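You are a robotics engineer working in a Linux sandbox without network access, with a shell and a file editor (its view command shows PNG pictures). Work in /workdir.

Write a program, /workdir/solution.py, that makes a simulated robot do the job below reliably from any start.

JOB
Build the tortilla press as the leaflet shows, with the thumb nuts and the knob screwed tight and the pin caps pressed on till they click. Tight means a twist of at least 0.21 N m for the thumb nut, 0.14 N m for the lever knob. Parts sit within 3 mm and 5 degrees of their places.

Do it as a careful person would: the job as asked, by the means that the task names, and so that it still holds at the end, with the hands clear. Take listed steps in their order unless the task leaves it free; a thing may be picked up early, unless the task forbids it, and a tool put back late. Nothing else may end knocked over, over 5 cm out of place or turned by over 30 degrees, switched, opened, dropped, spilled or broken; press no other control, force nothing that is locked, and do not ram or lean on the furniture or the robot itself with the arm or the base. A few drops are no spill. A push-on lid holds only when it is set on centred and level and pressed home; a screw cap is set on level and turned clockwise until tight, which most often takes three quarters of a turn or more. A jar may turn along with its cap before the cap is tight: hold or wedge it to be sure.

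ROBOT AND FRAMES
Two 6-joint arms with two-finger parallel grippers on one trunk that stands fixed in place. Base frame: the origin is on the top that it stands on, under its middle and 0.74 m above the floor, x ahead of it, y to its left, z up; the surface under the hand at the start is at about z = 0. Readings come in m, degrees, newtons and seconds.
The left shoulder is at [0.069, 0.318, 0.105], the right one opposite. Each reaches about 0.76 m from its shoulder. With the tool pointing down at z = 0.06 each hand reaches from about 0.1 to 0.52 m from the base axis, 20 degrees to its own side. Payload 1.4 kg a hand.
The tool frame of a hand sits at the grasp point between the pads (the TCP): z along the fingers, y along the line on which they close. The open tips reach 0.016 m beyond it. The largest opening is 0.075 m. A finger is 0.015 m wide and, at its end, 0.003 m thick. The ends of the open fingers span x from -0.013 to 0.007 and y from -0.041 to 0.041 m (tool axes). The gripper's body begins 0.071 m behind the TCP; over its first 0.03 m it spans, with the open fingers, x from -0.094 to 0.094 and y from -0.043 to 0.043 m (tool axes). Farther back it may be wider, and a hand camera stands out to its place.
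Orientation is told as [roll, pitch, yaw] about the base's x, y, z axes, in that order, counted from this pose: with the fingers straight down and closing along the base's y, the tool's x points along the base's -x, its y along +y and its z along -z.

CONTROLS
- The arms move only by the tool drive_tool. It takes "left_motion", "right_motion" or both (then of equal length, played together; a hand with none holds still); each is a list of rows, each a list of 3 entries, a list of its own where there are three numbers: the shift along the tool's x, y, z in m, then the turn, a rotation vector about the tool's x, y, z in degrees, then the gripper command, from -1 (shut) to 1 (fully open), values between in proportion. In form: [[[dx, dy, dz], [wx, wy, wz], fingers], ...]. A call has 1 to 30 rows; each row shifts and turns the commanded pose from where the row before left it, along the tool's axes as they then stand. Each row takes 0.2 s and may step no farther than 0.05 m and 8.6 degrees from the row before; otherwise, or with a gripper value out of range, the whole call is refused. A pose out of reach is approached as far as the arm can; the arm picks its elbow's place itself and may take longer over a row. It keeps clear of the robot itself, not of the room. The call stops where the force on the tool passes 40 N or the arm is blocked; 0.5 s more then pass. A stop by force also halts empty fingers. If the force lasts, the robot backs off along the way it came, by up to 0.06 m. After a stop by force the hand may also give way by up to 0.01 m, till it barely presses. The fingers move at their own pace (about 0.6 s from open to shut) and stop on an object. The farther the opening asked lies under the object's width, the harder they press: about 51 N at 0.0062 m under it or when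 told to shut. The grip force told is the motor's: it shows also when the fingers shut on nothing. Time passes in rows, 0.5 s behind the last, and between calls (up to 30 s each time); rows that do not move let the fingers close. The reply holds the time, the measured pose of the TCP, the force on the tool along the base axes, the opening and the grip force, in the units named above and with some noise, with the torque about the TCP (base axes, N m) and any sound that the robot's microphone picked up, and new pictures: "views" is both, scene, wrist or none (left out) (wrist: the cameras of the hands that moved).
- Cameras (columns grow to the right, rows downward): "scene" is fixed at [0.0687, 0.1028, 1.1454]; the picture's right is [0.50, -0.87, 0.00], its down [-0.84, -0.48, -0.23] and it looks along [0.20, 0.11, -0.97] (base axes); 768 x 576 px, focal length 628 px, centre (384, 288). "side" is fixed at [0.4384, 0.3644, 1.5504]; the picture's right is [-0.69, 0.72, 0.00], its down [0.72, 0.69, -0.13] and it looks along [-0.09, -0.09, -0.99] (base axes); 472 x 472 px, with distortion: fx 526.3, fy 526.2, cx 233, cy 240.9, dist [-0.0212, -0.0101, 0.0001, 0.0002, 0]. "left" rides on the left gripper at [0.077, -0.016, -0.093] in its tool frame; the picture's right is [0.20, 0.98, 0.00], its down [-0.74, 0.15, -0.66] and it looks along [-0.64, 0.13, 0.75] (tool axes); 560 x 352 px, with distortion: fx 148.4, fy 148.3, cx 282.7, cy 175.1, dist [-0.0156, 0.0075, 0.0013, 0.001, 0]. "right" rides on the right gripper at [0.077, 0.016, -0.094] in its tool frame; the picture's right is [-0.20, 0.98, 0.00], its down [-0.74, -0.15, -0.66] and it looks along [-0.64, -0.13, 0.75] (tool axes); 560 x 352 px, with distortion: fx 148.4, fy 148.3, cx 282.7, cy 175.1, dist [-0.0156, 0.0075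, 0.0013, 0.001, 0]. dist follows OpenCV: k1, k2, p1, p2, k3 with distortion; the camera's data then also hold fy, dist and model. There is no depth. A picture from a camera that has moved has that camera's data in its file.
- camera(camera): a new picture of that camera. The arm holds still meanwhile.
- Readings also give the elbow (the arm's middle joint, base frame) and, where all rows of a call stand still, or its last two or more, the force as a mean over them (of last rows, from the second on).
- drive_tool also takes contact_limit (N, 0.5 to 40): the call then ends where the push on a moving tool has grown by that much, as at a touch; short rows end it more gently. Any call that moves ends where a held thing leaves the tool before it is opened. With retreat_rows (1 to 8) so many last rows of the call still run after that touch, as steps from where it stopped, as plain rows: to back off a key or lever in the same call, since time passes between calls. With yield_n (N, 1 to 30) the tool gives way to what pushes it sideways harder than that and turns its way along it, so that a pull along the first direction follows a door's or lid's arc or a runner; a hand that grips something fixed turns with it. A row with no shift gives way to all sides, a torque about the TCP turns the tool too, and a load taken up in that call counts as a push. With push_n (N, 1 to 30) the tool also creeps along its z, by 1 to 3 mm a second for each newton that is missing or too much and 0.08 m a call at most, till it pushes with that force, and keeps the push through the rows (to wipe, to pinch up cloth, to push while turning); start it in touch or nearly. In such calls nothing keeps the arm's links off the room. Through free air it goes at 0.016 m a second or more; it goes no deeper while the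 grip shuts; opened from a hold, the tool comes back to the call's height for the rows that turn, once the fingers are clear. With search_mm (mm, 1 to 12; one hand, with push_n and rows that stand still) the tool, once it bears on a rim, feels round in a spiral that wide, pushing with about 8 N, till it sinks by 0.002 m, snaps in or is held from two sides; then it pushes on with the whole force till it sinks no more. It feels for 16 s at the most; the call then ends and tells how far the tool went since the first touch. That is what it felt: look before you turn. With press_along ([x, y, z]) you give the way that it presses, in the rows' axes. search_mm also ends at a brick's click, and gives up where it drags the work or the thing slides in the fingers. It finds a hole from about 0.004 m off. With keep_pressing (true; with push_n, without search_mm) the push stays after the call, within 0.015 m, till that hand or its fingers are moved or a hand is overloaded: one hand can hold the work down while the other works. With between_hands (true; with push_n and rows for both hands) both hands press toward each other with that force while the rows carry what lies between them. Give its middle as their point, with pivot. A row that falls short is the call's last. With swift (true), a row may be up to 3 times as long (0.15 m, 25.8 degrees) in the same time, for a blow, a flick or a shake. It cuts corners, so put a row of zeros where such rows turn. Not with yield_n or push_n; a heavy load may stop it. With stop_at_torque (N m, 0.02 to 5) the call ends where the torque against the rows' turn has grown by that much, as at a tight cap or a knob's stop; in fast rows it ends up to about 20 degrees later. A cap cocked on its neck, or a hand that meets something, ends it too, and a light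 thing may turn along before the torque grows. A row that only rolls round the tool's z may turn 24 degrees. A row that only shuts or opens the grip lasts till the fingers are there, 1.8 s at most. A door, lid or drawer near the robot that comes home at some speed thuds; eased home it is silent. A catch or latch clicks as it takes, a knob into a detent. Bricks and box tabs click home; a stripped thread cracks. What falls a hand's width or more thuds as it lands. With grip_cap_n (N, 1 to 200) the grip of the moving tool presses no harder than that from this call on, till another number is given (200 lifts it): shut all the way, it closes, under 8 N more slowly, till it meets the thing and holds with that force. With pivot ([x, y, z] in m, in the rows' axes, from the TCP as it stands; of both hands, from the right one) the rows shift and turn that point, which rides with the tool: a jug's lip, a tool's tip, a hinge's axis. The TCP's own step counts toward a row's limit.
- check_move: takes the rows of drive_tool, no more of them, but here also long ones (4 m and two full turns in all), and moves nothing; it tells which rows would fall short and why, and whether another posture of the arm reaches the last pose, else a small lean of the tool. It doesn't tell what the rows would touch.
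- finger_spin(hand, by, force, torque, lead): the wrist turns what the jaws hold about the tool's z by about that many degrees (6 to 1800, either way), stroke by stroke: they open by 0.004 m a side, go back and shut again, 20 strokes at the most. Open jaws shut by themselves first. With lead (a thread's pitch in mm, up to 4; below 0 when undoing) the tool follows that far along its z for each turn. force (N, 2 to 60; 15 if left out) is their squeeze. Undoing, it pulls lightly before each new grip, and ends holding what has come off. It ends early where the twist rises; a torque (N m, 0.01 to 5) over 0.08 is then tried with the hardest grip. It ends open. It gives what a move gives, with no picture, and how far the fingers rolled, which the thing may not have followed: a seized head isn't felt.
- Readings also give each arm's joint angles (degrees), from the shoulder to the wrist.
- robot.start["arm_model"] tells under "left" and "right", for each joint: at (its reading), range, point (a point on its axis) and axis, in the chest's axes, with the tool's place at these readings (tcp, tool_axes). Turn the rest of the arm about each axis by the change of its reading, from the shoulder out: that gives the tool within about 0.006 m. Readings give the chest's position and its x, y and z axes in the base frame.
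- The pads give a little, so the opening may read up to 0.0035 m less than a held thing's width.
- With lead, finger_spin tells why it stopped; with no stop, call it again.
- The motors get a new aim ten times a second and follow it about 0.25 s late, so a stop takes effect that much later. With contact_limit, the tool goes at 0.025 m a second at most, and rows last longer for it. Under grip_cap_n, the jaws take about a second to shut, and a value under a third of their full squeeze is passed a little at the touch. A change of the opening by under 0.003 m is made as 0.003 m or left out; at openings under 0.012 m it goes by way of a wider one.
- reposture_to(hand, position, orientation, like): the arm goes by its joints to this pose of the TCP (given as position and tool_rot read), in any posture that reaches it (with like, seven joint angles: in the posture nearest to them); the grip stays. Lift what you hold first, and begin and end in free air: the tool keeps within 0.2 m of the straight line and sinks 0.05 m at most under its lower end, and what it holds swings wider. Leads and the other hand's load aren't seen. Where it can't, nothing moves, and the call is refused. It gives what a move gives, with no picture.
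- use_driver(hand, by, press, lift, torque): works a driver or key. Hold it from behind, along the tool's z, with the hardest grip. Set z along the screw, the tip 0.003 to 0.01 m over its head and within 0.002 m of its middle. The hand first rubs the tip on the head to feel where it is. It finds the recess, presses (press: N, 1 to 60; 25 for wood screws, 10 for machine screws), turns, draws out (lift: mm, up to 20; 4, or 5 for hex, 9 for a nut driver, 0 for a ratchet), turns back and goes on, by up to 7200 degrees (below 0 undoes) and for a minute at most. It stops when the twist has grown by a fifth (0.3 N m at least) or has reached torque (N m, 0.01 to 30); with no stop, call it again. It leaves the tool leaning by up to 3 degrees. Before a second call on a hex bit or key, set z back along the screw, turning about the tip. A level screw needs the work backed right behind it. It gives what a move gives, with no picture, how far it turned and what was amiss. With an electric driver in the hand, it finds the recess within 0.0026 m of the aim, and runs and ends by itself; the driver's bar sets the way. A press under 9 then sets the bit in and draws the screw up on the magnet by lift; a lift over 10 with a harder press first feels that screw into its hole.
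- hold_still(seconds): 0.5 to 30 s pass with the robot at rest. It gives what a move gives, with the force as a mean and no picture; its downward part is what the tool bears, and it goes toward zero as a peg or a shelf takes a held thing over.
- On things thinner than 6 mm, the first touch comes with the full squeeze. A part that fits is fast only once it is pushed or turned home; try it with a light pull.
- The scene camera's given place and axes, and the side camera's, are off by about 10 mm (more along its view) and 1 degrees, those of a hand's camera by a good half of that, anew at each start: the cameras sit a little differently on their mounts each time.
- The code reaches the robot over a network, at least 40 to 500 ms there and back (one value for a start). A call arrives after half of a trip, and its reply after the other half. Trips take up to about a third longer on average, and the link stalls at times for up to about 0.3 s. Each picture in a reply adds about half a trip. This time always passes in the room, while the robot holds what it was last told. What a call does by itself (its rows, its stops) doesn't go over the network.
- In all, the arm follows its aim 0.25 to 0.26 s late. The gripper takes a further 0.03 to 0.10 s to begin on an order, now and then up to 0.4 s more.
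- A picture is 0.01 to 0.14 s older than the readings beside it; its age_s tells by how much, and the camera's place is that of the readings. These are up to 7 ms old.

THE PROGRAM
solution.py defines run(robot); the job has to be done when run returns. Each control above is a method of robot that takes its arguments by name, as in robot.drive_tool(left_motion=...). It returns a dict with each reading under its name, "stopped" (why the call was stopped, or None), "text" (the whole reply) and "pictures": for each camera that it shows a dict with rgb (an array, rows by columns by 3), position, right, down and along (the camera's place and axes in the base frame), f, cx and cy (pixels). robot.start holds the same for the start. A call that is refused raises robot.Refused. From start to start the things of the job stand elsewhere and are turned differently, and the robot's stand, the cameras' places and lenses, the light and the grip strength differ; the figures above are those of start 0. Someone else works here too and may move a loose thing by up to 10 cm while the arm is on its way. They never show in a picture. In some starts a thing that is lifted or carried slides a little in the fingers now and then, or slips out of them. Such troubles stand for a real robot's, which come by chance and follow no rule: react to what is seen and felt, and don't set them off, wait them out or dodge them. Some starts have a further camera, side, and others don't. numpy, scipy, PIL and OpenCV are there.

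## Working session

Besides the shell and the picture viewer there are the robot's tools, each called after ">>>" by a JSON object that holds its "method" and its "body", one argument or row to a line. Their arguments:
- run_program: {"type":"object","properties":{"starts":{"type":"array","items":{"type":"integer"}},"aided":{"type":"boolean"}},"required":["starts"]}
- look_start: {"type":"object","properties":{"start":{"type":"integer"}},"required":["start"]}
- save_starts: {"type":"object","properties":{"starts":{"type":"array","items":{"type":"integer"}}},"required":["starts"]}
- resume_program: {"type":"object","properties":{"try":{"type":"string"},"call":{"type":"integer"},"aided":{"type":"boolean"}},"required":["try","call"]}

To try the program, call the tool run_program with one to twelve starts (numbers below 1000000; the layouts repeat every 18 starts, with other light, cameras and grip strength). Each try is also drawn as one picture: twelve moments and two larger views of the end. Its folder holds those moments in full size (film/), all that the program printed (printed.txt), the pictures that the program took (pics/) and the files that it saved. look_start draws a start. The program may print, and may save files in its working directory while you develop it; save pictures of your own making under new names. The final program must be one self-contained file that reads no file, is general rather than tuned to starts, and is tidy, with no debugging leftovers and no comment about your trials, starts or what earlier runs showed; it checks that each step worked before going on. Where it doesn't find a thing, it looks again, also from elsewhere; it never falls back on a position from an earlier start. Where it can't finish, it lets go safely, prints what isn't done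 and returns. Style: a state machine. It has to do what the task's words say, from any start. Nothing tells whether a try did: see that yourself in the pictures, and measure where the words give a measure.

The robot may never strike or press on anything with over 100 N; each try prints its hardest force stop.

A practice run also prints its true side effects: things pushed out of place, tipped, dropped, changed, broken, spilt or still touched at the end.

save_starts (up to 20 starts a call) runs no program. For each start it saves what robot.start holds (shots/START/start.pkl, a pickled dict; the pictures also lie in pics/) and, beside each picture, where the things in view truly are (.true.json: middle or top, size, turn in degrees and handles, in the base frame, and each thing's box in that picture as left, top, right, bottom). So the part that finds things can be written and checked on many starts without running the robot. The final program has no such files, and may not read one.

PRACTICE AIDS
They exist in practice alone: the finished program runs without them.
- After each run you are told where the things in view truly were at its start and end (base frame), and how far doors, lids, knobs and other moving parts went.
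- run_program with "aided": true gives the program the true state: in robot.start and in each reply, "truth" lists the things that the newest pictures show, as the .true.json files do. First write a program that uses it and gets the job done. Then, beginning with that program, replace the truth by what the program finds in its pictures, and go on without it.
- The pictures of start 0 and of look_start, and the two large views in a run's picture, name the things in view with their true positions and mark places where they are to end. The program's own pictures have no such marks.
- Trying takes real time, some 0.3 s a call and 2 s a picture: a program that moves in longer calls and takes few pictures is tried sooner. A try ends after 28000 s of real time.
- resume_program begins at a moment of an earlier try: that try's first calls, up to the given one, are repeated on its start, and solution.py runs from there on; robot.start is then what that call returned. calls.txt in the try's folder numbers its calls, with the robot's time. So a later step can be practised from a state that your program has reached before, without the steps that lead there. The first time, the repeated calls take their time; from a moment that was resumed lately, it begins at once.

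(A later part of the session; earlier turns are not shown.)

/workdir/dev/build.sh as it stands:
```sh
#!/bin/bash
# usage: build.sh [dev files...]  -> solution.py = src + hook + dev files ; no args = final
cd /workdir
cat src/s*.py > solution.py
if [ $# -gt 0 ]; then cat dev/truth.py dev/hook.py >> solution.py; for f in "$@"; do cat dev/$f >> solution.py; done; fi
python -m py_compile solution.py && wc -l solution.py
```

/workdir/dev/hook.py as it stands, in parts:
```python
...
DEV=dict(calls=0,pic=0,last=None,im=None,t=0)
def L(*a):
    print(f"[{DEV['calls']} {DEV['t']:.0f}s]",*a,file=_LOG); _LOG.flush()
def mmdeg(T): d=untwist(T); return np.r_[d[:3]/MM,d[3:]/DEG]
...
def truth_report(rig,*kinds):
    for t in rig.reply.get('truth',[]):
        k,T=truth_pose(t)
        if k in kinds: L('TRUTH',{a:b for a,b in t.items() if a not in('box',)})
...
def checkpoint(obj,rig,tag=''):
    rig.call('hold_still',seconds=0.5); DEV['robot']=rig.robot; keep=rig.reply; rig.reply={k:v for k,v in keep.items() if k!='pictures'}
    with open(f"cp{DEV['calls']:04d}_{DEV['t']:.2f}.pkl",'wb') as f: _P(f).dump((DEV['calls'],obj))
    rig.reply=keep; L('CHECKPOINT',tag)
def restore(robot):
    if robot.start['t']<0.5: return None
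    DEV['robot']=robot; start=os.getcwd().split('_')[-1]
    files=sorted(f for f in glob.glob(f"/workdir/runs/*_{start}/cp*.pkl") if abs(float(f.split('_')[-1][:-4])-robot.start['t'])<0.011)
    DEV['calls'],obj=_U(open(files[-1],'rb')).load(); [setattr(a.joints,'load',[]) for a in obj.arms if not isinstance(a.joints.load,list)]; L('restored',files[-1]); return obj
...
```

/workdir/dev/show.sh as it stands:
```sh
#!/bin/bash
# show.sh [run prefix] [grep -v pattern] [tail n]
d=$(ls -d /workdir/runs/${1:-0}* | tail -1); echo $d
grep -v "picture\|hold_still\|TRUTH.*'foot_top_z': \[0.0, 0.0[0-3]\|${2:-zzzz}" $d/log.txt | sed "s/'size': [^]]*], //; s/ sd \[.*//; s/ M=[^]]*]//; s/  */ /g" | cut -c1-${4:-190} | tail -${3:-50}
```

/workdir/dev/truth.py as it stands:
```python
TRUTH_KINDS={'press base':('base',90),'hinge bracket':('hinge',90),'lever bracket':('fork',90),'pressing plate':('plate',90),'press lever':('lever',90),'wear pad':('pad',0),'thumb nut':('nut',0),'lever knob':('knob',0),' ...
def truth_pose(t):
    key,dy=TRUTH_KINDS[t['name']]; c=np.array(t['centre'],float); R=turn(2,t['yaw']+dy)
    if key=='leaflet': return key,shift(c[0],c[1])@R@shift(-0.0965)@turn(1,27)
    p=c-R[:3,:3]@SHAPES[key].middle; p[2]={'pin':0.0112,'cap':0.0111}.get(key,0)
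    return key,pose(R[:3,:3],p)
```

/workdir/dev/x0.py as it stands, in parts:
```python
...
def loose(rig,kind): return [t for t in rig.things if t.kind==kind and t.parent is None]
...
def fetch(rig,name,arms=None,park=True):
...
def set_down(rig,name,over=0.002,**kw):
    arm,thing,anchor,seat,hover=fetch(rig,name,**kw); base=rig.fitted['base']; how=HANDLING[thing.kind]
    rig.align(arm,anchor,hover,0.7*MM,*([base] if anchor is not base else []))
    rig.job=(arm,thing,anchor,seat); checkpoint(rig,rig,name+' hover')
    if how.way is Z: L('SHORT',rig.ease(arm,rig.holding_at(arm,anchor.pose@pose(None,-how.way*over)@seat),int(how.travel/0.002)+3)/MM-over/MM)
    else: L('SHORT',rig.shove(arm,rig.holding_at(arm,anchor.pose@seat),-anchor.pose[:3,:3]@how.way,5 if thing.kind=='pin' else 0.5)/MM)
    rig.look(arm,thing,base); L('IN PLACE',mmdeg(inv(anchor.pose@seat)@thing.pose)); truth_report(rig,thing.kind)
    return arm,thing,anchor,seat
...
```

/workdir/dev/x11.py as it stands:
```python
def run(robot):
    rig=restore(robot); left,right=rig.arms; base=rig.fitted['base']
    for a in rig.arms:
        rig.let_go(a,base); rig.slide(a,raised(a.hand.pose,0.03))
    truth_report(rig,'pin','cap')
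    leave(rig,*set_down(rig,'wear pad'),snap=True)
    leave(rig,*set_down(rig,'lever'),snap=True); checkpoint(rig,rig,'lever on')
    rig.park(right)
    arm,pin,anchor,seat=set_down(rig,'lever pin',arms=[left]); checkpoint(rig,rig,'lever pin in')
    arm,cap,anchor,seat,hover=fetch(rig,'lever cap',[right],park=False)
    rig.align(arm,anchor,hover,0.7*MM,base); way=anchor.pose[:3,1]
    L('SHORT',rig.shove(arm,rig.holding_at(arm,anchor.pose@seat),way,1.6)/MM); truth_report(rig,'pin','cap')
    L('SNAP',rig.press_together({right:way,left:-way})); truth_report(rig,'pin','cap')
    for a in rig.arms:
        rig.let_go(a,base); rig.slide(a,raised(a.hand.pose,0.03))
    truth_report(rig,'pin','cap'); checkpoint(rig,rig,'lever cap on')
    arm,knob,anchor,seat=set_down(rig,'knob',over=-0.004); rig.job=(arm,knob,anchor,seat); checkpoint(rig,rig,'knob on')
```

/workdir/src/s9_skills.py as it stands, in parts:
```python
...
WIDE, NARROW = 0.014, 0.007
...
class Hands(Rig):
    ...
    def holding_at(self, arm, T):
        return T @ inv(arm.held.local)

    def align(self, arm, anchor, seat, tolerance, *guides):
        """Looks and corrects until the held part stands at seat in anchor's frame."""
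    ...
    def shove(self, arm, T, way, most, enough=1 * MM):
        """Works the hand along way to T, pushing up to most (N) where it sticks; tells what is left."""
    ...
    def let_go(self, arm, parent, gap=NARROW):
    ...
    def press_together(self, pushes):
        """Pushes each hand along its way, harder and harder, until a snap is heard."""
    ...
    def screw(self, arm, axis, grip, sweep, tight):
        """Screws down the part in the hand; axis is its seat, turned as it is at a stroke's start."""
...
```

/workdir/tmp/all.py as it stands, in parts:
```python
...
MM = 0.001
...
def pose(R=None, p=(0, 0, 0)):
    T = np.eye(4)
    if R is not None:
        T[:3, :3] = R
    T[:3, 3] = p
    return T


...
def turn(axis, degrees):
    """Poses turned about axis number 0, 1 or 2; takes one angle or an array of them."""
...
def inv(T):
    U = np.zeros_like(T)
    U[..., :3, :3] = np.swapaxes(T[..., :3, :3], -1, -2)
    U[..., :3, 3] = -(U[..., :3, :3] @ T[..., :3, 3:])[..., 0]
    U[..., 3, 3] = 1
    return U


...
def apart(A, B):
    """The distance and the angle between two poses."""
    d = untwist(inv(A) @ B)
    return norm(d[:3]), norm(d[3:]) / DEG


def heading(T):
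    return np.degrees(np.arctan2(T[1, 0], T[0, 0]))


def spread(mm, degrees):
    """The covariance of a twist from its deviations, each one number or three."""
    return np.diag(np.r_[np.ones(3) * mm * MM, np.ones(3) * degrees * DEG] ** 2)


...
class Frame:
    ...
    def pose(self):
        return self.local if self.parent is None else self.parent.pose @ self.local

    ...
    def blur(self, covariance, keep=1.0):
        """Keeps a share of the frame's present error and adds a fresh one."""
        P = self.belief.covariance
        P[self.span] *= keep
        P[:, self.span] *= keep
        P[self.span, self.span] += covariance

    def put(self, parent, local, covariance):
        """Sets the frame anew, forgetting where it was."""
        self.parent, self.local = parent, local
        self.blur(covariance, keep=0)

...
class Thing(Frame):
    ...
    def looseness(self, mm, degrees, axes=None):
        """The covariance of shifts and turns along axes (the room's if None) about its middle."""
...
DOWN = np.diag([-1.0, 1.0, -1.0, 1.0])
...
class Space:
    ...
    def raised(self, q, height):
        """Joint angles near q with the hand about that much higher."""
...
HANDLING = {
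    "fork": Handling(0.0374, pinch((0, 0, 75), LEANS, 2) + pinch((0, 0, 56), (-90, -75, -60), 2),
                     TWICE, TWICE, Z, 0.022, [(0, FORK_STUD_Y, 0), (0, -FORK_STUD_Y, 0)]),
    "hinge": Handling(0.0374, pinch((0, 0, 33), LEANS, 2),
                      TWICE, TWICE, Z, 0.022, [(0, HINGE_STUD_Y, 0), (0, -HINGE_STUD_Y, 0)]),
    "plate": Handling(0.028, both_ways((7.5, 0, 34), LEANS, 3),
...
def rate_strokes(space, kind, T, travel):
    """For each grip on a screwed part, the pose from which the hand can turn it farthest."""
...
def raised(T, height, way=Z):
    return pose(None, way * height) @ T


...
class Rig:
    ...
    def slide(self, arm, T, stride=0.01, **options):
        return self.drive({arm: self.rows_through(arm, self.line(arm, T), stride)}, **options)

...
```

```bash
cd /workdir; dev/show.sh 026 "see [nl][ue][ta]" 150 170
```

```text
/workdir/runs/026_start13
[164 0s] restored /workdir/runs/025_start13/cp0164_349.00.pkl
[165 351s] drive_tool l n=4 p=[429.14 86.22 70.34] lag=[ 1.9 -2.3 -0.1] dq=[-0.21 -0.19 0.35 -1.17 -0.75 -0.38] F=[-1.4, 1.0, -1.1] w=28.8/0.2 stops so far: 1
[166 353s] drive_tool l n=6 p=[432.58 83.85 95.06] lag=[ 3.89 -1.53 -5.38] dq=[-0.03 0.36 0.69 -1.94 -0.72 -0.09] F=[-0.2, 0.7, -0.3] w=28.8/0.1 stops so far: 1
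[167 354s] drive_tool r n=4 p=[429.98 21.34 71.59] lag=[0.7 1.4 0.9] dq=[-0.3 -0.04 0.03 -0.13 1.56 -0. ] F=[-0.8, -0.9, -0.5] w=29.3/0.0 stops so far: 1
[168 356s] drive_tool r n=6 p=[433.82 24.91 99.26] lag=[ 4.19 3.27 -2.19] dq=[-0.48 0.24 0.61 -1.72 1.85 -0.12] F=[3.0, 2.1, -0.8] w=29.3/0.0 stops so far: 1
[168 356s] TRUTH {'name': 'pivot pin', 'centre': [0.427, 0.058, 0.061], 'yaw': -173.0, 'tilt': 90, 'foot_top_z': [0.047, 0.076]}
[168 356s] TRUTH {'name': 'pin cap', 'centre': [0.431, 0.027, 0.061], 'yaw': 7.0, 'tilt': 90, 'foot_top_z': [0.05, 0.073]}
[168 356s] CHOICE wear pad right 0.12617040955896694 [ -1.56 0. 20.88 0. 171. 0. ] [ 0. 0. 0. -0. -0. -0.]
[169 357s] reposture_to l n=0 p=[432.72 83.75 95.39] lag=[ 4.39 -1.03 -5.08] dq=[ 0.06 0.21 0.86 -2.17 -0.73 -0.07] F=[1.5, -0.3, 1.4] w=28.8/0.1 stops so far: 1
[170 362s] drive_tool l n=21 p=[253.24 532.32 290.32] lag=[-1.2 -0.45 -1.7 ] dq=[-0.1 -0.22 0.41 -0.08 -0.09 -0.26] F=[1.0, 0.1, 0.1] w=28.8/0.0 stops so far: 1
[171 363s] reposture_to r n=0 p=[435.26 25.29 101.46] lag=[5.69 3.57 0.01] dq=[-0.53 0.34 0.05 -1.47 1.75 -0.17] F=[-1.8, -0.2, -0.9] w=29.3/0.1 stops so far: 1
[172 366s] drive_tool r n=13 p=[ 300.36 -248.66 56.43] lag=[2.19 1.18 0.48] dq=[ 0.33 0.35 -0.32 0.02 -0.01 0.12] F=[2.4, -0.3, 1.0] w=42.2/0.0 stops so far: 1
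[173 366s] see lever OK 0.58/425 d [ 1. 0.4 -0.1 0. -0. 0.1]
[173 366s] see pad OK 0.73/232 0.73/232 d [-0.4 -0.3 0.1 0. -0. 0. ]
[173 366s] see cap OK 0.40/182 d [ 0. 0.1 0.1 0. 0. -0.3]
[174 370s] drive_tool r n=14 p=[ 298.14 -251.41 49.2 ] lag=[ 0.71 -0.84 0.28] dq=[-0.09 -0.11 0.16 -0.06 0.01 0.17] F=[0.8, 0.4, 0.3] w=42.2/0.1 stops so far: 1
[175 370s] see pad OK 0.69/192 0.70/193 d [-0.2 0.8 -0.1 0. 0. 0.1]
[176 372s] drive_tool r n=4 p=[ 298.4 -251.4 26.1] lag=[ 0.93 -0.14 2.22] dq=[-0.14 -0.39 -0.1 0.22 0.04 0.17] F=[-0.5, 0.2, 0.2] w=42.2/0.0 stops so far: 1
[177 376s] drive_tool r n=14 p=[ 298.24 -250.4 21.15] lag=[0.81 0.06 0.26] dq=[-0.12 0.19 -0.18 0.15 0.13 -0.02] F=[0.1, -0.5, -0.9] w=42.2/0.2 stops so far: 1
[178 377s] drive_tool r n=2 p=[ 298.04 -249.91 21.25] lag=[-0.04 0.51 0.15] dq=[ 0.07 0.17 -0.19 0.19 0.04 -0.02] F=[-0.1, -0.2, 0.9] w=26.9/58.6 stops so far: 1
[179 379s] drive_tool r n=6 p=[ 297.76 -249.61 54.68] lag=[-0.17 0.24 -1.61] dq=[-0.07 0.55 0.01 -0. 0.12 0.07] F=[-0.7, -0.2, -2.3] w=26.9/58.2 stops so far: 1
[180 379s] see pad OK 0.68/168 0.68/167 d [-0.2 -0. 0.2 0. 0.3 0. ]
[181 384s] drive_tool r n=16 p=[299.76 41.07 116.55] lag=[0.08 0.17 1.61] dq=[-0.1 -0.11 0.16 -0.15 0.12 -0.25] F=[-3.8, -6.5, -4.3] w=26.9/58.0 stops so far: 1
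[182 384s] see base OK 0.48/636 0.49/635 d [ 1. 0.3 -0.4 -0.1 0. 0.1]
[182 384s] see plate OK 0.55/399 d [-0.6 0.1 -0.2 -0.1 0.1 0.1]
[182 384s] see pad OK 0.67/167 0.67/167 d [-0.1 0. 0.1 0. 0.1 -0. ]
[183 388s] drive_tool r n=14 p=[299.65 40.74 114.41] lag=[-0.1 -0.39 -0.37] dq=[-0.11 0.28 -0.02 0.18 0.04 -0. ] F=[-1.4, -0.4, -0.2] w=26.9/57.9 stops so far: 1
[184 388s] see base OK 0.50/672 0.51/665 d [0.5 0.1 0.2 0. 0. 0. ]
[184 388s] see plate OK 0.57/401 d [-0.1 0. 0.1 0. 0.1 -0. ]
[184 388s] see pad OK 0.68/165 0.67/167 d [-0. -0. 0. -0. -0. 0.]
[185 392s] drive_tool r n=14 p=[299.01 41.9 115.69] lag=[-0.83 0.91 0.96] dq=[0.04 0.11 0.02 0.07 0.06 0.09] F=[4.3, 5.6, 1.8] w=26.9/57.7 stops so far: 1
[186 396s] drive_tool r n=14 p=[298.64 41.33 113.73] lag=[ 0.06 -0.6 -1.04] dq=[-0.06 0.21 0.14 0.08 0.12 -0.01] F=[-4.6, -5.9, -3.0] w=26.9/57.8 stops so far: 1
[187 400s] drive_tool r n=14 p=[299.45 41.66 114.51] lag=[ 0.17 0.2 -0.24] dq=[-0.01 0.17 0.21 -0.06 -0. -0. ] F=[0.5, 0.9, 0.0] w=26.9/58.1 stops so far: 1
[188 400s] see base OK 0.51/663 0.51/664 d [-0.2 0.3 0.1 0. 0. 0. ]
[188 400s] see plate OK 0.56/402 d [-0.2 0.1 0. 0. 0. -0. ]
[188 400s] see pad OK 0.67/165 0.67/166 d [-0. -0. 0. -0. -0. -0.]
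[189 401s] CHECKPOINT wear pad hover
[190 405s] drive_tool r n=16 p=[299.18 41.54 97.28] lag=[-0.45 0.28 2.54] dq=[ 0.04 0.03 -0.16 0.32 0.03 0.13] F=[-1.3, -1.8, -0.3] w=26.9/57.6 stops so far: 1
[190 405s] SHORT 0.5457648466494178
[191 405s] see base OK 0.47/819 0.47/810 d [-0.1 0.4 -0.3 0. 0. 0.1]
[191 405s] see pad OK 0.61/165 0.61/166 d [ 0. -0. 0. -0. -0. -0.]
[191 405s] IN PLACE [-0.37 0.24 0.77 0.08 -0.09 -0.07]
[191 405s] TRUTH {'name': 'wear pad', 'centre': [0.3, 0.041, 0.085], 'yaw': 6.0, 'tilt': 0, 'foot_top_z': [0.076, 0.093]}
[192 408s] drive_tool r n=4 p=[299.16 41.1 98.01] lag=[-0.5 0.1 0.4] dq=[ 0.05 0.02 0.1 0.02 0.06 -0.03] F=[0.2, -1.6, -0.4] w=34.8/0.0 stops so far: 1
[193 410s] drive_tool r n=6 p=[299.11 41.93 130.5 ] lag=[0.63 0.05 2.61] dq=[-0.1 -0.13 -0.18 0.08 0.11 -0.02] F=[-2.3, -3.6, -2.0] w=34.8/0.1 stops so far: 1
[194 410s] see base OK 0.56/908 0.56/901 d [-0.3 0.5 -0.1 -0. 0. 0.1]
[194 410s] see pad OK 0.71/188 d [-0.1 0. 0.1 -0. -0. 0. ]
[194 410s] LEFT [-0.1 0.04 0.01 -0.01 -0.01 0.03]
[194 410s] TRUTH {'name': 'press base', 'centre': [0.311, 0.042, 0.021], 'yaw': -84.0, 'tilt': 0, 'foot_top_z': [0.0, 0.041]}
[194 410s] TRUTH {'name': 'wear pad', 'centre': [0.3, 0.041, 0.085], 'yaw': 6.0, 'tilt': 0, 'foot_top_z': [0.076, 0.093]}
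[194 410s] CHOICE lever right 0.5334421895690313 [ -2.07 0. 19.73 0. 165. 0. ] [-0. 0. -0. -0. -0. 0.]
[195 415s] drive_tool r n=21 p=[ 262.84 -460.18 55.14] lag=[0.26 0.27 0.6 ] dq=[ 0.08 0.13 -0.09 0.16 0.04 -0.26] F=[2.3, -1.7, 1.0] w=42.0/0.0 stops so far: 1
[196 415s] see lever OK 0.58/268 0.58/266 d [ 0.1 -0.2 -0.2 -0. -0. -0. ]
[197 419s] drive_tool r n=14 p=[ 261.48 -460.53 48.36] lag=[-0.43 -0.31 0.7 ] dq=[-0.09 -0.09 0.11 0.04 -0. -0.03] F=[-0.1, 0.0, 0.3] w=42.0/0.1 stops so far: 1
[198 419s] see lever OK 0.57/268 0.57/269 d [-0.1 -0.3 -0.1 -0. 0. 0.1]
[199 421s] drive_tool r n=4 p=[ 261.67 -460.57 24.65] lag=[ 0.02 -0.19 2.01] dq=[-0.06 -0.39 -0.05 0.35 -0.07 0.1 ] F=[1.6, -2.2, 1.2] w=42.0/0.1 stops so far: 1
[200 424s] drive_tool r n=14 p=[ 261.42 -460.68 20.04] lag=[-0.28 -0.25 0.38] dq=[-0.04 -0.3 0.26 -0.1 -0.16 -0.03] F=[-0.7, -0.5, 0.3] w=42.0/0.1 stops so far: 1
[201 426s] drive_tool r n=2 p=[ 261.58 -460.82 20.04] lag=[ 0.04 -0.25 0.08] dq=[-0.06 -0.25 0.21 -0.08 -0.17 0.05] F=[-0.5, 0.6, -0.1] w=27.4/58.0 stops so far: 1
[202 428s] drive_tool r n=6 p=[ 261.53 -460.98 52.72] lag=[ 0.21 0.16 -2.33] dq=[ 0.01 0.52 0.43 -0.15 -0.12 0.03] F=[-0.1, 0.0, -2.1] w=27.4/58.2 stops so far: 1
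[203 428s] see lever OK 0.59/219 0.59/220 d [ 0. -0. -0.1 0.1 -0.2 0.1]
[204 434s] drive_tool r n=25 p=[301.38 41.99 143.45] lag=[0.14 1.08 0.4 ] dq=[ 0.03 0.33 -0.02 0.31 -0.26 0.5 ] F=[-3.6, -5.4, -3.3] w=27.4/58.3 stops so far: 1
[205 434s] see base OK 0.58/371 0.59/368 d [ 0.2 0.1 -0.2 0. -0. 0.1]
[205 434s] see lever OK 0.43/219 0.42/221 d [ 0. 0. 0. 0. 0.1 -0. ]
[206 438s] drive_tool r n=14 p=[300.53 42.21 141.08] lag=[-0.78 1.22 -1.97] dq=[ 0.09 0.27 0.62 -0.16 -0.03 0.01] F=[1.8, 2.0, 0.7] w=27.4/58.5 stops so far: 1
[207 442s] drive_tool r n=14 p=[300.45 42. 144.45] lag=[-0.26 0.65 1.44] dq=[ 0.1 0.24 0.25 0.05 0.03 -0.01] F=[-0.4, -0.6, -1.7] w=27.4/58.2 stops so far: 1
[208 445s] drive_tool r n=14 p=[300.52 41.36 140.02] lag=[ 0.19 -0.44 -3.08] dq=[ 0.06 0.77 0.17 0.25 -0.02 -0.03] F=[0.3, 0.9, -1.5] w=27.4/57.6 stops so far: 1
[209 445s] see base OK 0.57/369 0.57/366 d [-0. 0.2 0.2 0. -0. 0. ]
[209 445s] see lever OK 0.39/220 0.39/220 d [ 0.1 -0. 0. -0. 0. -0. ]
[210 449s] drive_tool r n=14 p=[300.46 41.67 144.19] lag=[-0.61 0.64 1.19] dq=[ 0.16 0.45 0.27 0.08 0.05 -0.05] F=[2.9, 3.2, 0.3] w=27.4/57.7 stops so far: 1
[211 453s] drive_tool r n=14 p=[301.27 41.13 142.73] lag=[ 0.36 -0.09 -0.31] dq=[0.06 0.56 0.23 0.17 0.04 0.41] F=[0.0, -0.2, -1.4] w=27.4/58.3 stops so far: 1
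[212 456s] drive_tool r n=14 p=[301.68 40.36 142.15] lag=[-0.32 -0.1 -0.92] dq=[ 0.18 0.44 0.6 -0.1 -0.12 0.16] F=[1.2, 1.4, 0.9] w=27.4/58.0 stops so far: 1
[213 456s] see base OK 0.55/363 0.55/366 d [ 0.8 -0.6 0.1 -0. -0. -0.1]
[213 456s] see lever OK 0.35/224 0.37/221 d [ 0.1 0. 0. 0. 0. -0. ]
[214 460s] drive_tool r n=14 p=[301.07 41.25 142.47] lag=[ 0.94 -0.5 -0.58] dq=[-0.04 0.74 0.22 0.18 0.05 0.14] F=[0.6, 1.3, 0.6] w=27.4/58.2 stops so far: 1
[215 462s] CHECKPOINT lever hover
[216 467s] drive_tool r n=22 p=[301.79 41.18 113.35] lag=[-0.48 1.02 2.33] dq=[0.09 0.41 0.2 0.09 0.14 0.17] F=[-1.0, -2.3, -1.8] w=27.4/57.9 stops so far: 1
[216 467s] SHORT 0.3303009291680312
[217 467s] see base OK 0.56/412 0.56/411 d [-0. 0.2 -0. 0. 0. 0. ]
[217 467s] see lever OK 0.42/219 0.44/219 d [ 0. -0. 0. 0. 0. -0.]
[217 467s] IN PLACE [ 0.74 0.04 0.39 0.35 -0.22 -0.09]
[217 467s] TRUTH {'name': 'press lever', 'centre': [0.302, 0.041, 0.11], 'yaw': -84.0, 'tilt': 1, 'foot_top_z': [0.092, 0.128]}
[218 469s] drive_tool r n=4 p=[301.77 41.15 115. ] lag=[-0.5 0.3 1.4] dq=[ 0.09 0.22 -0.05 0.09 0.03 0.11] F=[-1.1, -1.0, -1.0] w=35.5/0.0 stops so far: 1
[219 471s] drive_tool r n=6 p=[301.71 41.41 147.07] lag=[-0.01 0.21 2.11] dq=[ 0.02 -0.27 0.58 -0.55 0.04 0.14] F=[-1.1, -2.1, -1.0] w=35.5/0.1 stops so far: 1
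[220 471s] see base OK 0.46/816 0.46/811 d [-0.3 -0.3 -0.1 0. 0. 0. ]
[220 471s] see lever OK 0.40/266 d [-0. -0. 0.1 0. 0.1 0. ]
[220 471s] LEFT [-0.03 -0.04 0.01 -0. 0.04 0.02]
[220 471s] TRUTH {'name': 'press base', 'centre': [0.311, 0.042, 0.021], 'yaw': -84.0, 'tilt': 0, 'foot_top_z': [0.0, 0.041]}
[220 471s] TRUTH {'name': 'press lever', 'centre': [0.302, 0.041, 0.11], 'yaw': -84.0, 'tilt': 0, 'foot_top_z': [0.093, 0.126]}
[221 473s] CHECKPOINT lever on
[222 478s] drive_tool r n=22 p=[ 252.96 -527.1 288.64] lag=[-1.2 1.25 0.3 ] dq=[ 0.09 -0.06 0.35 0.01 -0.13 -0. ] F=[2.5, -1.0, 3.3] w=35.5/0.2 stops so far: 1
[222 478s] CHOICE lever pin left 0.875678151408979 [ 0. 15.27 9.36 112.24 112.24 -26.95] [ -0. 0. -0. 0. -45. -0.]
[223 482s] drive_tool l n=17 p=[366.64 262.02 57.19] lag=[-0.05 3.2 1.66] dq=[ 0.33 -0.37 -0.11 0.22 -0.08 0.2 ] F=[3.9, 2.4, 1.9] w=36.0/0.0 stops so far: 1
[224 482s] see base OK 0.54/828 d [ 0.5 -0. -0.3 -0. -0.2 0. ]
[224 482s] see rest OK 0.44/132 d [ 0.2 0.3 -0.2 -0. 0. 0. ]
[224 482s] see pin OK 0.23/82 0.24/82 d [ 0.2 0. -0. -0. 0. -0.1]
[225 486s] drive_tool l n=14 p=[365.93 259.17 47.77] lag=[-0.7 1.28 -0.75] dq=[-0.05 0.09 -0.09 0.17 -0.01 0.04] F=[-0.4, 0.3, -0.1] w=36.0/0.0 stops so far: 1
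[226 486s] see pin NO 0.19/84 0.19/84 d [ 0.1 0.1 -0. -0. -0. -0. ]
[227 488s] drive_tool l n=4 p=[367.57 258.25 26.15] lag=[0.99 0.31 2.64] dq=[-0.18 -0.25 -0.4 0.41 0.26 -0.07] F=[1.0, 0.2, -0.1] w=36.0/0.1 stops so far: 1
[228 492s] drive_tool l n=14 p=[366.3 257.7 20.15] lag=[-0.14 1.01 -0.35] dq=[ 0.11 0.01 0.05 0.03 -0.07 0.19] F=[-1.0, -0.1, -0.5] w=36.0/0.0 stops so far: 1
[229 493s] drive_tool l n=2 p=[366.3 257.7 20.25] lag=[-0.03 0.2 0.03] dq=[ 0.11 0. 0.04 0.05 -0.07 0.19] F=[-1.6, -0.3, 0.2] w=20.9/58.1 stops so far: 1
[230 495s] drive_tool l n=6 p=[366.46 257.65 53.42] lag=[ 0.06 -0.67 -1.85] dq=[-0.02 0.59 0.02 0.14 0.06 0.12] F=[0.2, 0.0, -0.6] w=20.9/58.2 stops so far: 1
[231 495s] see pin OK 0.26/53 0.29/50 d [-0. -0.5 0.5 0.2 0. 0. ]
[232 498s] drive_tool l n=12 p=[177.62 120.14 112.15] lag=[ 0.67 -0.51 1.9 ] dq=[ 0.43 -0.1 -0.19 0.4 -0.68 0.4 ] F=[0.2, -2.5, 2.3] w=20.9/57.5 stops so far: 1
[233 498s] see base OK 0.45/1072 0.45/1076 d [ 0.2 0.7 -0.2 0.1 -0.1 0. ]
[233 498s] see fork OK 0.51/173 d [ 0. -0.1 -0.1 0. -0. 0.2]
[233 498s] see pin NO 0.19/52 0.19/53 d [ 0.1 -0. 0.1 -0.3 -0. 0.2]
[234 503s] drive_tool l n=14 p=[176.64 119.3 111.82] lag=[ 0.32 -0.97 1.67] dq=[ 0.03 0.06 -0.03 0.15 -0.12 0.03] F=[-0.9, -0.1, -1.0] w=20.9/58.3 stops so far: 1
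[235 506s] drive_tool l n=14 p=[175.88 120.09 110.43] lag=[-0.08 0.03 0.26] dq=[ 0.11 -0.13 0. 0.19 -0.35 0.13] F=[0.1, -0.4, -0.8] w=20.9/57.9 stops so far: 1
[236 510s] drive_tool l n=14 p=[176.2 120.09 109.72] lag=[-0.08 -0.16 -0.44] dq=[ 0.07 -0.11 0.13 0.02 -0.35 0.27] F=[-0.2, -0.2, 0.2] w=20.9/58.1 stops so far: 1
[237 510s] see base OK 0.45/1072 0.45/1061 d [ 0.2 0.2 -0.2 0. 0. 0. ]
[237 510s] see fork OK 0.49/171 d [ 0.1 -0. -0.1 0. -0. 0.1]
[237 510s] see pin NO 0.20/53 0.19/53 d [ 0.1 0. 0.1 -0.2 -0. 0.2]
[238 511s] CHECKPOINT lever pin hover
[239 514s] drive_tool l n=8 p=[177.79 108.57 109.92] lag=[ 0.87 0.84 -0.21] dq=[ 0.23 -0.17 0.26 -0.01 -0.21 0.37] F=[-0.8, 1.7, 0.0] w=20.9/58.2 stops so far: 1
[240 516s] drive_tool l n=8 p=[178.66 96.89 110.01] lag=[-0.24 0.2 -0.13] dq=[-0.01 -0.22 0.22 0.04 -0.34 0.37] F=[-0.5, -0.9, -0.7] w=20.9/57.7 stops so far: 1
[241 518s] drive_tool l n=8 p=[180.52 84.88 109.91] lag=[ 0.31 -0.16 -0.23] dq=[ 0.13 0.05 0.09 -0.02 -0.29 0.28] F=[-1.5, -1.2, -0.4] w=20.9/58.4 stops so far: 1
[242 521s] drive_tool l n=8 p=[181.88 73.26 109.81] lag=[ 0.31 0.32 -0.34] dq=[ 0.1 0.11 0.04 0.18 -0.16 0.01] F=[-1.5, -0.9, 1.1] w=20.9/57.9 stops so far: 1
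[243 523s] drive_tool l n=8 p=[183.35 62.55 109.73] lag=[ 0.46 1.25 -0.44] dq=[ 0.14 -0.1 0.19 0.24 -0.17 0.05] F=[0.2, 0.8, -3.3] w=20.9/58.2 stops so far: 1
[243 523s] SHORT -0.03284540818148851
[244 523s] see base OK 0.39/1340 0.40/1336 d [-0.2 0.3 0.1 0. -0.1 -0.1]
[244 523s] see pin NO 0.13/42 0.16/40 d [ 0. 0. -0. -0.2 0. -0. ]
[244 523s] IN PLACE [ 0.38 -0.34 -0.97 0.3 -0.02 0.15]
[244 523s] TRUTH {'name': 'pivot pin', 'centre': [0.193, 0.031, 0.103], 'yaw': 7.0, 'tilt': 90, 'foot_top_z': [0.088, 0.119]}
[244 523s] TRUTH {'name': 'pivot pin', 'centre': [0.427, 0.058, 0.061], 'yaw': -173.0, 'tilt': 90, 'foot_top_z': [0.047, 0.076]}
[245 525s] CHECKPOINT lever pin in
[245 525s] CHOICE lever cap right 0.6790745201443511 [ -0. -15.77 9.36 -112.24 112.24 26.95] [ 0. -0. 0. 0. -45. -0.]
[246 530s] drive_tool r n=24 p=[ 261.78 -116.13 57.25] lag=[ 0.08 -0.22 1.86] dq=[ 0.1 -0.24 0.18 -0.09 -0.27 0.57] F=[5.3, 1.3, 1.1] w=35.5/0.1 stops so far: 1
[247 530s] see base OK 0.52/560 d [ 0. 0.2 0.6 0.1 -0. 0. ]
[247 530s] see cap NO 0.00/99 0.00/99 d [ 0. -0. -0. 0. -0. -0.]
```

View /workdir/runs/026_start13/film.png

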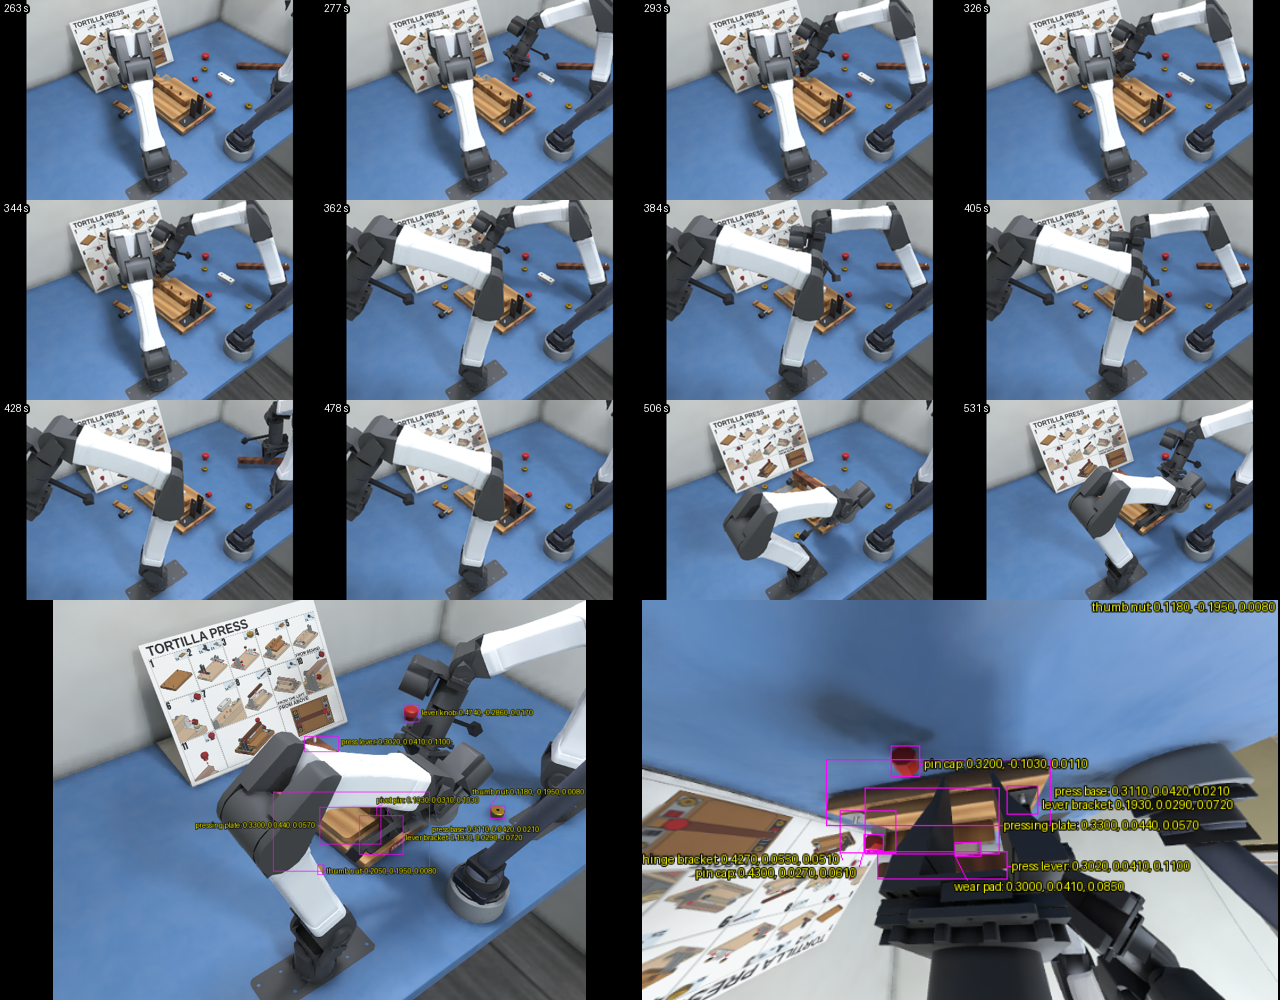

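```bash
cd /workdir
cat > dev/x12.py <<'E'
def run(robot):
    rig=restore(robot); left,right=rig.arms; base=rig.fitted['base']
    try: r=fetch(rig,'lever cap',[right],park=False)
    except Trouble:
        t=next(t for t in DEV['truth'] if t['name']=='pin cap' and t['centre'][2]<0.02); c=loose(rig,'cap')[0]
        c.put(None,truth_pose(t)[1],spread(.01,.01)); c.blur(c.looseness((2,2,.15),(.05,.05,1)))
        r=fetch(rig,'lever cap',[right],park=False)
    arm,cap,anchor,seat,hover=r
    rig.align(arm,anchor,hover,0.7*MM,base); way=anchor.pose[:3,1]
    L('SHORT',rig.shove(arm,rig.holding_at(arm,anchor.pose@seat),way,1.6)/MM); truth_report(rig,'pin','cap')
    L('SNAP',rig.press_together({right:way,left:-way})); truth_report(rig,'pin','cap')
    for a in rig.arms:
        rig.let_go(a,base); rig.slide(a,raised(a.hand.pose,0.03))
    truth_report(rig,'pin','cap'); checkpoint(rig,rig,'lever cap on')
    arm,knob,anchor,seat=set_down(rig,'knob',over=-0.003); rig.job=(arm,knob,anchor,seat); checkpoint(rig,rig,'knob on')
    space=rig.space(arm,0.035+WIDE,carrying=False); how=HANDLING['knob']
    grip=inv(knob.local); grip=turn(2,-heading(grip@DOWN))@grip
    k=np.argmin([apart(g.pose,grip)[1] for g in how.grips]); sweep=rate_strokes(space,'knob',anchor.pose@seat,0.016)[2][k]; L('GRIP',mmdeg(grip),mmdeg(how.grips[k].pose),sweep)
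    axis=anchor.pose@seat; axis=axis@turn(2,heading(inv(axis)@arm.hand.pose@inv(how.grips[k].pose)))
    L('TURNED',rig.screw(arm,axis,how.grips[k].pose,min(sweep,180),0.2)); checkpoint(rig,rig,'knob tight')
E
dev/build.sh x0.py x12.py
```

```text
1733 solution.py
```

>>> {"method": "resume_program", "body": {
  "try": "026_start13",
  "call": 245,
  "aided": true
}}

```text
start 13: the program crashed; ended at 651 s after 50 calls; force stops 0; side effects: none; picture: runs/027_start13/film.png
truly, at the start (base frame, m): press base middle [0.311, 0.042, 0.021], turned -84.0 degrees; hinge bracket middle [0.194, 0.382, 0.025], turned -180.0 degrees; lever bracket middle [0.233, -0.162, 0.046], turned -6.0 degrees; pressing plate middle [0.459, 0.417, 0.031], turned -88.0 degrees; pivot pin middle [0.376, 0.227, 0.011], turned 50.0 degrees; wear pad middle [0.299, -0.251, 0.009], turned 5.0 degrees; press lever middle [0.261, -0.462, 0.017], turned 143.0 degrees; pivot pin middle [0.433, 0.244, 0.011], turned 50.0 degrees; thumb nut middle [0.205, 0.195, 0.008], turned 153.0 degrees; thumb nut middle [0.509, 0.155, 0.008], turned 55.0 degrees; thumb nut middle [0.118, -0.195, 0.008], turned -166.0 degrees; thumb nut middle [0.407, -0.22, 0.008], turned -107.0 degrees; pin cap middle [0.261, -0.109, 0.011], turned -24.0 degrees; pin cap middle [0.374, -0.132, 0.011], turned -42.0 degrees; lever knob middle [0.474, -0.286, 0.017], turned 180.0 degrees; pin rest middle [0.408, 0.225, 0.007], turned -73.0 degrees
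truly, at the end (base frame, m): press base middle [0.311, 0.04, 0.021], turned -83.0 degrees; hinge bracket middle [0.427, 0.055, 0.051], turned 96.0 degrees; lever bracket middle [0.193, 0.027, 0.072], turned -84.0 degrees; pressing plate middle [0.33, 0.043, 0.057], turned -83.0 degrees; pivot pin middle [0.192, 0.052, 0.103], turned -2.0 degrees; wear pad middle [0.299, 0.04, 0.085], turned 7.0 degrees; press lever middle [0.302, 0.038, 0.11], turned -84.0 degrees; pivot pin middle [0.426, 0.058, 0.061], turned -173.0 degrees; thumb nut middle [0.205, 0.195, 0.008], turned 153.0 degrees; thumb nut middle [0.509, 0.155, 0.008], turned 55.0 degrees; thumb nut middle [0.118, -0.195, 0.008], turned -166.0 degrees; thumb nut middle [0.407, -0.22, 0.008], turned -107.0 degrees; pin cap middle [0.345, -0.155, 0.009], turned -134.0 degrees; lever knob middle [0.454, -0.298, 0.017], turned 171.0 degrees; tortilla press leaflet middle [0.645, 0.064, 0.133], turned -90.0 degrees
Traceback (most recent call last):
  File "solution.py", line 1728, in run
    arm,knob,anchor,seat=set_down(rig,'knob',over=-0.003); rig.job=(arm,knob,anchor,seat); checkpoint(rig,rig,'knob on')
                         ~~~~~~~~^^^^^^^^^^^^^^^^^^^^^^^^
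  File "solution.py", line 1703, in set_down
    arm,thing,anchor,seat,hover=fetch(rig,name,**kw); base=rig.fitted['base']; how=HANDLING[thing.kind]
                                ~~~~~^^^^^^^^^^^^^^^
  File "solution.py", line 1695, in fetch
    rig.pick(arm,c.thing,c.grip)
    ~~~~~~~~^^^^^^^^^^^^^^^^^^^^
  File "solution.py", line 1478, in pick
    raise Trouble(f"the fingers closed to {arm.width:.4f} on the {thing.kind}")
<run_path>.Trouble: the fingers closed to 0.0000 on the knob
```

```bash
cd /workdir; dev/show.sh 027 "see [nlbf][ueao][tasr]\|n=14\|pivot pin\|'thumb nut'" 110 150
```

```text
/workdir/runs/027_start13
[245 0s] restored /workdir/runs/026_start13/cp0245_524.90.pkl
[245 0s] CHOICE lever cap right 0.6790745201443511 [ -0. -15.77 9.36 -112.24 112.24 26.95] [ 0. -0. 0. 0. -45. -0.]
[246 530s] drive_tool r n=24 p=[ 261.59 -115.34 57.54] lag=[-0.12 0.58 2.16] dq=[ 0.32 -0.29 0.17 -0.17 -0.36 0.56] F=[0.7, 1.4, 0.5] w=35.5/0.0 stops
[247 530s] see cap NO 0.00/101 0.00/101 d [-0. -0. 0. 0. 0. -0.]
[247 530s] CHOICE lever cap right 0.6447517080399673 [ 0. -15.77 9.36 -112.24 112.24 26.95] [ 0. 0. 0. 0. -45. -0.]
[248 533s] drive_tool r n=3 p=[ 316.26 -107.69 56.72] lag=[-1.98 1.15 1.18] dq=[ 0.19 0.08 0.09 0.3 0.45 -0.3 ] F=[-3.2, -1.1, -1.2] w=35.5/0.0 stops 
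[249 533s] see cap OK 0.39/98 0.39/98 d [ 0. 0.7 -0. 0. -0. 0.1]
[251 537s] see cap OK 0.37/99 0.37/99 d [-0.4 0.3 -0. 0. 0. 0. ]
[252 539s] drive_tool r n=4 p=[ 318.04 -108.96 26.33] lag=[-0.76 0.05 2.95] dq=[ 0.34 -0.38 0.03 0.21 -0.25 0.46] F=[0.3, 1.1, -0.3] w=35.5/0.1 stops 
[254 544s] drive_tool r n=2 p=[ 318.54 -109.67 20.86] lag=[-0.28 0.27 0.17] dq=[ 0.22 0.06 0.13 -0.05 -0.1 0.34] F=[-1.5, -0.3, 0.0] w=21.1/58.5 stops
[255 545s] drive_tool r n=6 p=[ 318.48 -109.22 54.52] lag=[-0.34 0.86 -1.31] dq=[ 0.3 0.4 0.14 -0.16 -0.11 0.44] F=[0.3, -1.1, -1.1] w=21.1/57.9 stops
[256 545s] see cap OK 0.21/66 0.22/63 d [-0. 0.2 0.2 0.1 0. -0. ]
[257 549s] drive_tool r n=11 p=[226.3 -48.27 106.37] lag=[ 35.1 -21.23 -5.21] dq=[-9.2 2.48 -3.46 6.14 4.01 -0.79] F=[5.2, -4.5, 0.4] w=21.1/58.1 stop
[258 549s] see cap NO 0.19/67 0.20/65 d [ 0.1 0. -0.2 -0. -0. 0. ]
[259 552s] drive_tool r n=20 p=[225.86 -48.72 104.62] lag=[ 35.8 -22.4 -7.21] dq=[-9.55 3.11 -3.99 7.27 4.7 -2.13] F=[6.8, -1.6, 1.7] w=21.1/58.4 stop
[260 553s] drive_tool r n=19 p=[222.06 -49.26 104.19] lag=[ 31. -22.4 -7.5] dq=[-12.38 4.15 -5.59 9.69 7.49 -3.13] F=[3.4, -0.6, -2.3] w=21.1/58.0 sto
[261 558s] drive_tool r n=20 p=[218.85 -50.63 104.04] lag=[ 28.8 -24.28 -7.4 ] dq=[-12.78 3.69 -5.27 9.01 9. -2.88] F=[1.3, -2.3, -1.8] w=21.1/58.6 st
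[262 558s] see cap NO 0.17/66 0.18/65 d [ 0. -0. -0.1 0.1 -0. -0. ]
[263 563s] drive_tool r n=20 p=[219.12 -49.64 103.7 ] lag=[ 27.8 -22.73 -7.75] dq=[-12.59 3.96 -5.53 9.03 9.07 -2.8 ] F=[1.9, -0.9, -0.1] w=21.1/57.9 
[264 568s] drive_tool r n=20 p=[219.6 -50.13 104.69] lag=[ 28.3 -23.23 -6.75] dq=[-12.66 3.91 -5.47 9. 8.98 -2.83] F=[0.4, -1.9, -1.0] w=21.1/58.0 sto
[265 573s] drive_tool r n=20 p=[220.28 -49.93 104.76] lag=[ 29. -23.03 -6.65] dq=[-12.88 3.86 -5.43 8.81 9.23 -3.08] F=[0.4, -0.7, -1.9] w=21.1/58.3 s
[266 573s] see cap NO 0.15/66 0.16/65 d [ 0. 0. -0.1 0.1 0. 0. ]
[267 578s] drive_tool r n=20 p=[219.69 -49.57 104.56] lag=[ 28.36 -22.65 -6.79] dq=[-12.93 3.65 -5.33 8.68 9.58 -3.06] F=[0.8, -2.6, -0.6] w=21.1/58.0
[268 583s] drive_tool r n=20 p=[219.93 -48.86 103.67] lag=[ 27.96 -21.55 -7.69] dq=[-12.79 3.87 -5.46 8.62 9.55 -3.11] F=[1.2, 1.0, 0.3] w=21.1/58.0 s
[269 588s] drive_tool r n=20 p=[219.94 -49.33 104.56] lag=[ 28.36 -22.25 -6.79] dq=[-12.88 3.78 -5.45 8.73 9.5 -3.13] F=[0.8, -1.4, -0.4] w=21.1/58.6 
[270 590s] drive_tool r n=8 p=[219.69 -56.83 107.78] lag=[ 27.13 -16.49 -3.33] dq=[-13.06 4.1 -6.1 7.88 10.06 -3.19] F=[0.2, -0.1, -0.7] w=21.1/57.9 s
[271 592s] drive_tool r n=8 p=[218.75 -56.39 110.98] lag=[ 27.64 -16.36 -3.5 ] dq=[-13.29 4.3 -6.28 8.06 10.23 -3.09] F=[0.3, -0.4, -0.6] w=21.1/58.3 
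[271 592s] SHORT 52.46067813416326
[271 592s] TRUTH {'name': 'pin cap', 'centre': [0.225, -0.049, 0.104], 'yaw': 3.0, 'tilt': 91, 'foot_top_z': [0.088, 0.119]}
[271 592s] TRUTH {'name': 'pin cap', 'centre': [0.43, 0.027, 0.061], 'yaw': 7.0, 'tilt': 90, 'foot_top_z': [0.049, 0.074]}
[272 594s] drive_tool l n=6 p=[182.5 60.73 110.68] lag=[ 3.78 23.39 -9.53] dq=[ 0.2 -0.01 0.94 5.68 1.5 -0.12] F=[-0.5, 4.4, 0.3] w=20.9/57.8 r n=6 p=
[273 596s] drive_tool l n=6 p=[181.47 59.22 111.17] lag=[ 8.71 46.28 -21.73] dq=[ 0.65 -0.21 1.8 11.23 2.89 -0.08] F=[-1.6, 12.1, -1.5] w=20.9/58.1 r 
[274 598s] drive_tool l n=6 p=[181.24 58.45 111.47] lag=[ 11.81 59.46 -30.5 ] dq=[ 0.81 -0.27 2.37 14.44 4.05 -0.55] F=[-3.4, 18.5, -2.3] w=20.9/58.1 
[275 600s] drive_tool l n=6 p=[180.46 57. 111.75] lag=[ 13.48 67.06 -36.82] dq=[ 0.96 -0.62 2.95 16.14 4.43 -0.57] F=[-3.1, 18.5, -0.4] w=20.9/57.8 r 
[276 602s] drive_tool l n=6 p=[179.36 55.51 112.03] lag=[ 14.93 74.44 -43.61] dq=[ 0.92 -0.72 3.38 18.05 5.11 -0.82] F=[-3.5, 22.8, -1.6] w=20.9/57.6 
[277 604s] drive_tool l n=6 p=[178.46 55.21 112.02] lag=[ 16.64 82.76 -51.17] dq=[ 0.88 -0.83 3.84 20.26 5.92 -1.12] F=[-5.5, 24.0, 0.9] w=20.9/58.4 r
[278 605s] drive_tool l n=6 p=[178.22 55.11 112.02] lag=[ 19.32 91.09 -59.16] dq=[ 1.09 -0.84 4.17 22.62 6.57 -1.12] F=[-4.7, 22.4, 0.0] w=20.9/57.7 r
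[279 608s] drive_tool l n=10 p=[184.26 67.88 111.58] lag=[1.31 6.05 0.98] dq=[ 0.09 -0.58 0.21 1.5 0.5 -0.29] F=[-1.7, -1.2, 1.6] w=20.9/58.1 r n=10 p
[279 608s] SNAP False
[279 608s] TRUTH {'name': 'pin cap', 'centre': [0.25, -0.074, 0.096], 'yaw': -8.0, 'tilt': 87, 'foot_top_z': [0.081, 0.112]}
[279 608s] TRUTH {'name': 'pin cap', 'centre': [0.429, 0.026, 0.061], 'yaw': 7.0, 'tilt': 90, 'foot_top_z': [0.048, 0.075]}
[280 609s] drive_tool l n=4 p=[186.53 82.38 109.29] lag=[ 2.1 14.6 -2.6] dq=[ 0.36 -0.46 0.24 3.54 0.88 -0.64] F=[-0.6, -0.3, 1.0] w=27.8/0.2 stops so
[281 611s] drive_tool l n=4 p=[188.22 100.35 131.92] lag=[ 1.61 17.99 -7.47] dq=[ 0.44 0.32 0.7 4.21 0.58 -0.51] F=[0.5, 0.2, -1.1] w=27.8/0.1 stops s
[282 613s] drive_tool r n=7 p=[ 268.83 -109.54 97.53] lag=[ 24.8 -28.7 -7.7] dq=[-12.03 6.76 -6.36 8.27 5.6 -4.46] F=[0.2, 0.5, 0.6] w=29.3/0.1 stops 
[283 615s] drive_tool r n=6 p=[ 294.16 -132.45 121.67] lag=[ 25.81 -23.39 -6.59] dq=[-10.89 8.67 -7.14 6.76 3.82 -4.8 ] F=[-0.7, -1.2, -1.1] w=29.3/0.
[283 615s] TRUTH {'name': 'pin cap', 'centre': [0.429, 0.026, 0.061], 'yaw': 7.0, 'tilt': 90, 'foot_top_z': [0.048, 0.075]}
[284 616s] CHECKPOINT lever cap on
[284 616s] CHOICE knob right 2.5280238025180193 [ 3. 0. 28.2 -173.87 0. 46.59] [ 0. 0. -0. 0. 0. -96.]
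[285 622s] drive_tool l n=25 p=[244.17 538.13 324.43] lag=[-10.2 5.85 32.5 ] dq=[ 0.82 0.46 -7.43 2.93 2.35 1.25] F=[-0.6, -2.2, -6.0] w=27.8/0.2 stop
[286 626s] drive_tool r n=13 p=[ 479.8 -322.95 71.24] lag=[ 8.78 -37.39 7.46] dq=[ -4.41 7.24 -10.24 8.95 -7.77 -4.04] F=[-5.3, 0.3, -1.1] w=49.2/0.1 
[287 626s] see knob OK 0.49/110 0.49/110 d [ 0.7 -0.9 -0.9 0. -0.1 -0. ]
[288 631s] drive_tool r n=20 p=[ 480.75 -322.16 62.73] lag=[ 10.21 -37.42 6.04] dq=[ -4.65 7.55 -10.44 8.9 -7.18 -4.01] F=[-0.7, 0.4, -0.4] w=49.2/0.1
[289 635s] drive_tool r n=18 p=[ 480.46 -299.25 60.79] lag=[ 10.01 -14.32 4.54] dq=[ -4.67 7.7 -10.67 9.5 -7.34 -3.86] F=[-0.3, -0.2, 0.3] w=49.2/0.1 
[290 635s] see knob OK 0.49/98 0.49/98 d [-0.2 0.3 -0.4 -0. -0. -0. ]
[291 637s] drive_tool r n=6 p=[ 483.73 -302.77 41.44] lag=[ 13.11 -17.69 10.33] dq=[ -5.18 6.53 -10.19 8.64 -7.17 -4.04] F=[3.0, 0.1, 0.9] w=49.2/0.4 
[292 641s] drive_tool r n=17 p=[ 478.9 -302.71 35.66] lag=[ 8.25 -17.64 7.27] dq=[-5.22 6.57 -9.94 9.53 -6.96 -4.31] F=[0.8, 0.2, -0.2] w=49.2/0.0 sto
[293 645s] drive_tool r n=17 p=[ 477.62 -303.01 34.1 ] lag=[ 6.95 -17.54 5.67] dq=[-5.17 6.72 -9.88 9.74 -7.07 -4.4 ] F=[-0.8, -0.2, 0.3] w=49.2/0.2 s
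[294 649s] drive_tool r n=16 p=[ 477.12 -303.26 33.39] lag=[ 6.45 -17.54 4.97] dq=[-5.14 6.68 -9.67 9.58 -7.22 -4.11] F=[-0.5, 0.6, 0.0] w=49.2/0.0 st
[295 651s] drive_tool r n=2 p=[ 477.61 -302.95 33.87] lag=[ 6.95 -17.54 5.47] dq=[-5.18 6.67 -9.74 9.55 -7.11 -4.15] F=[-0.2, 0.0, -0.2] w=0.0/43.3 st
```

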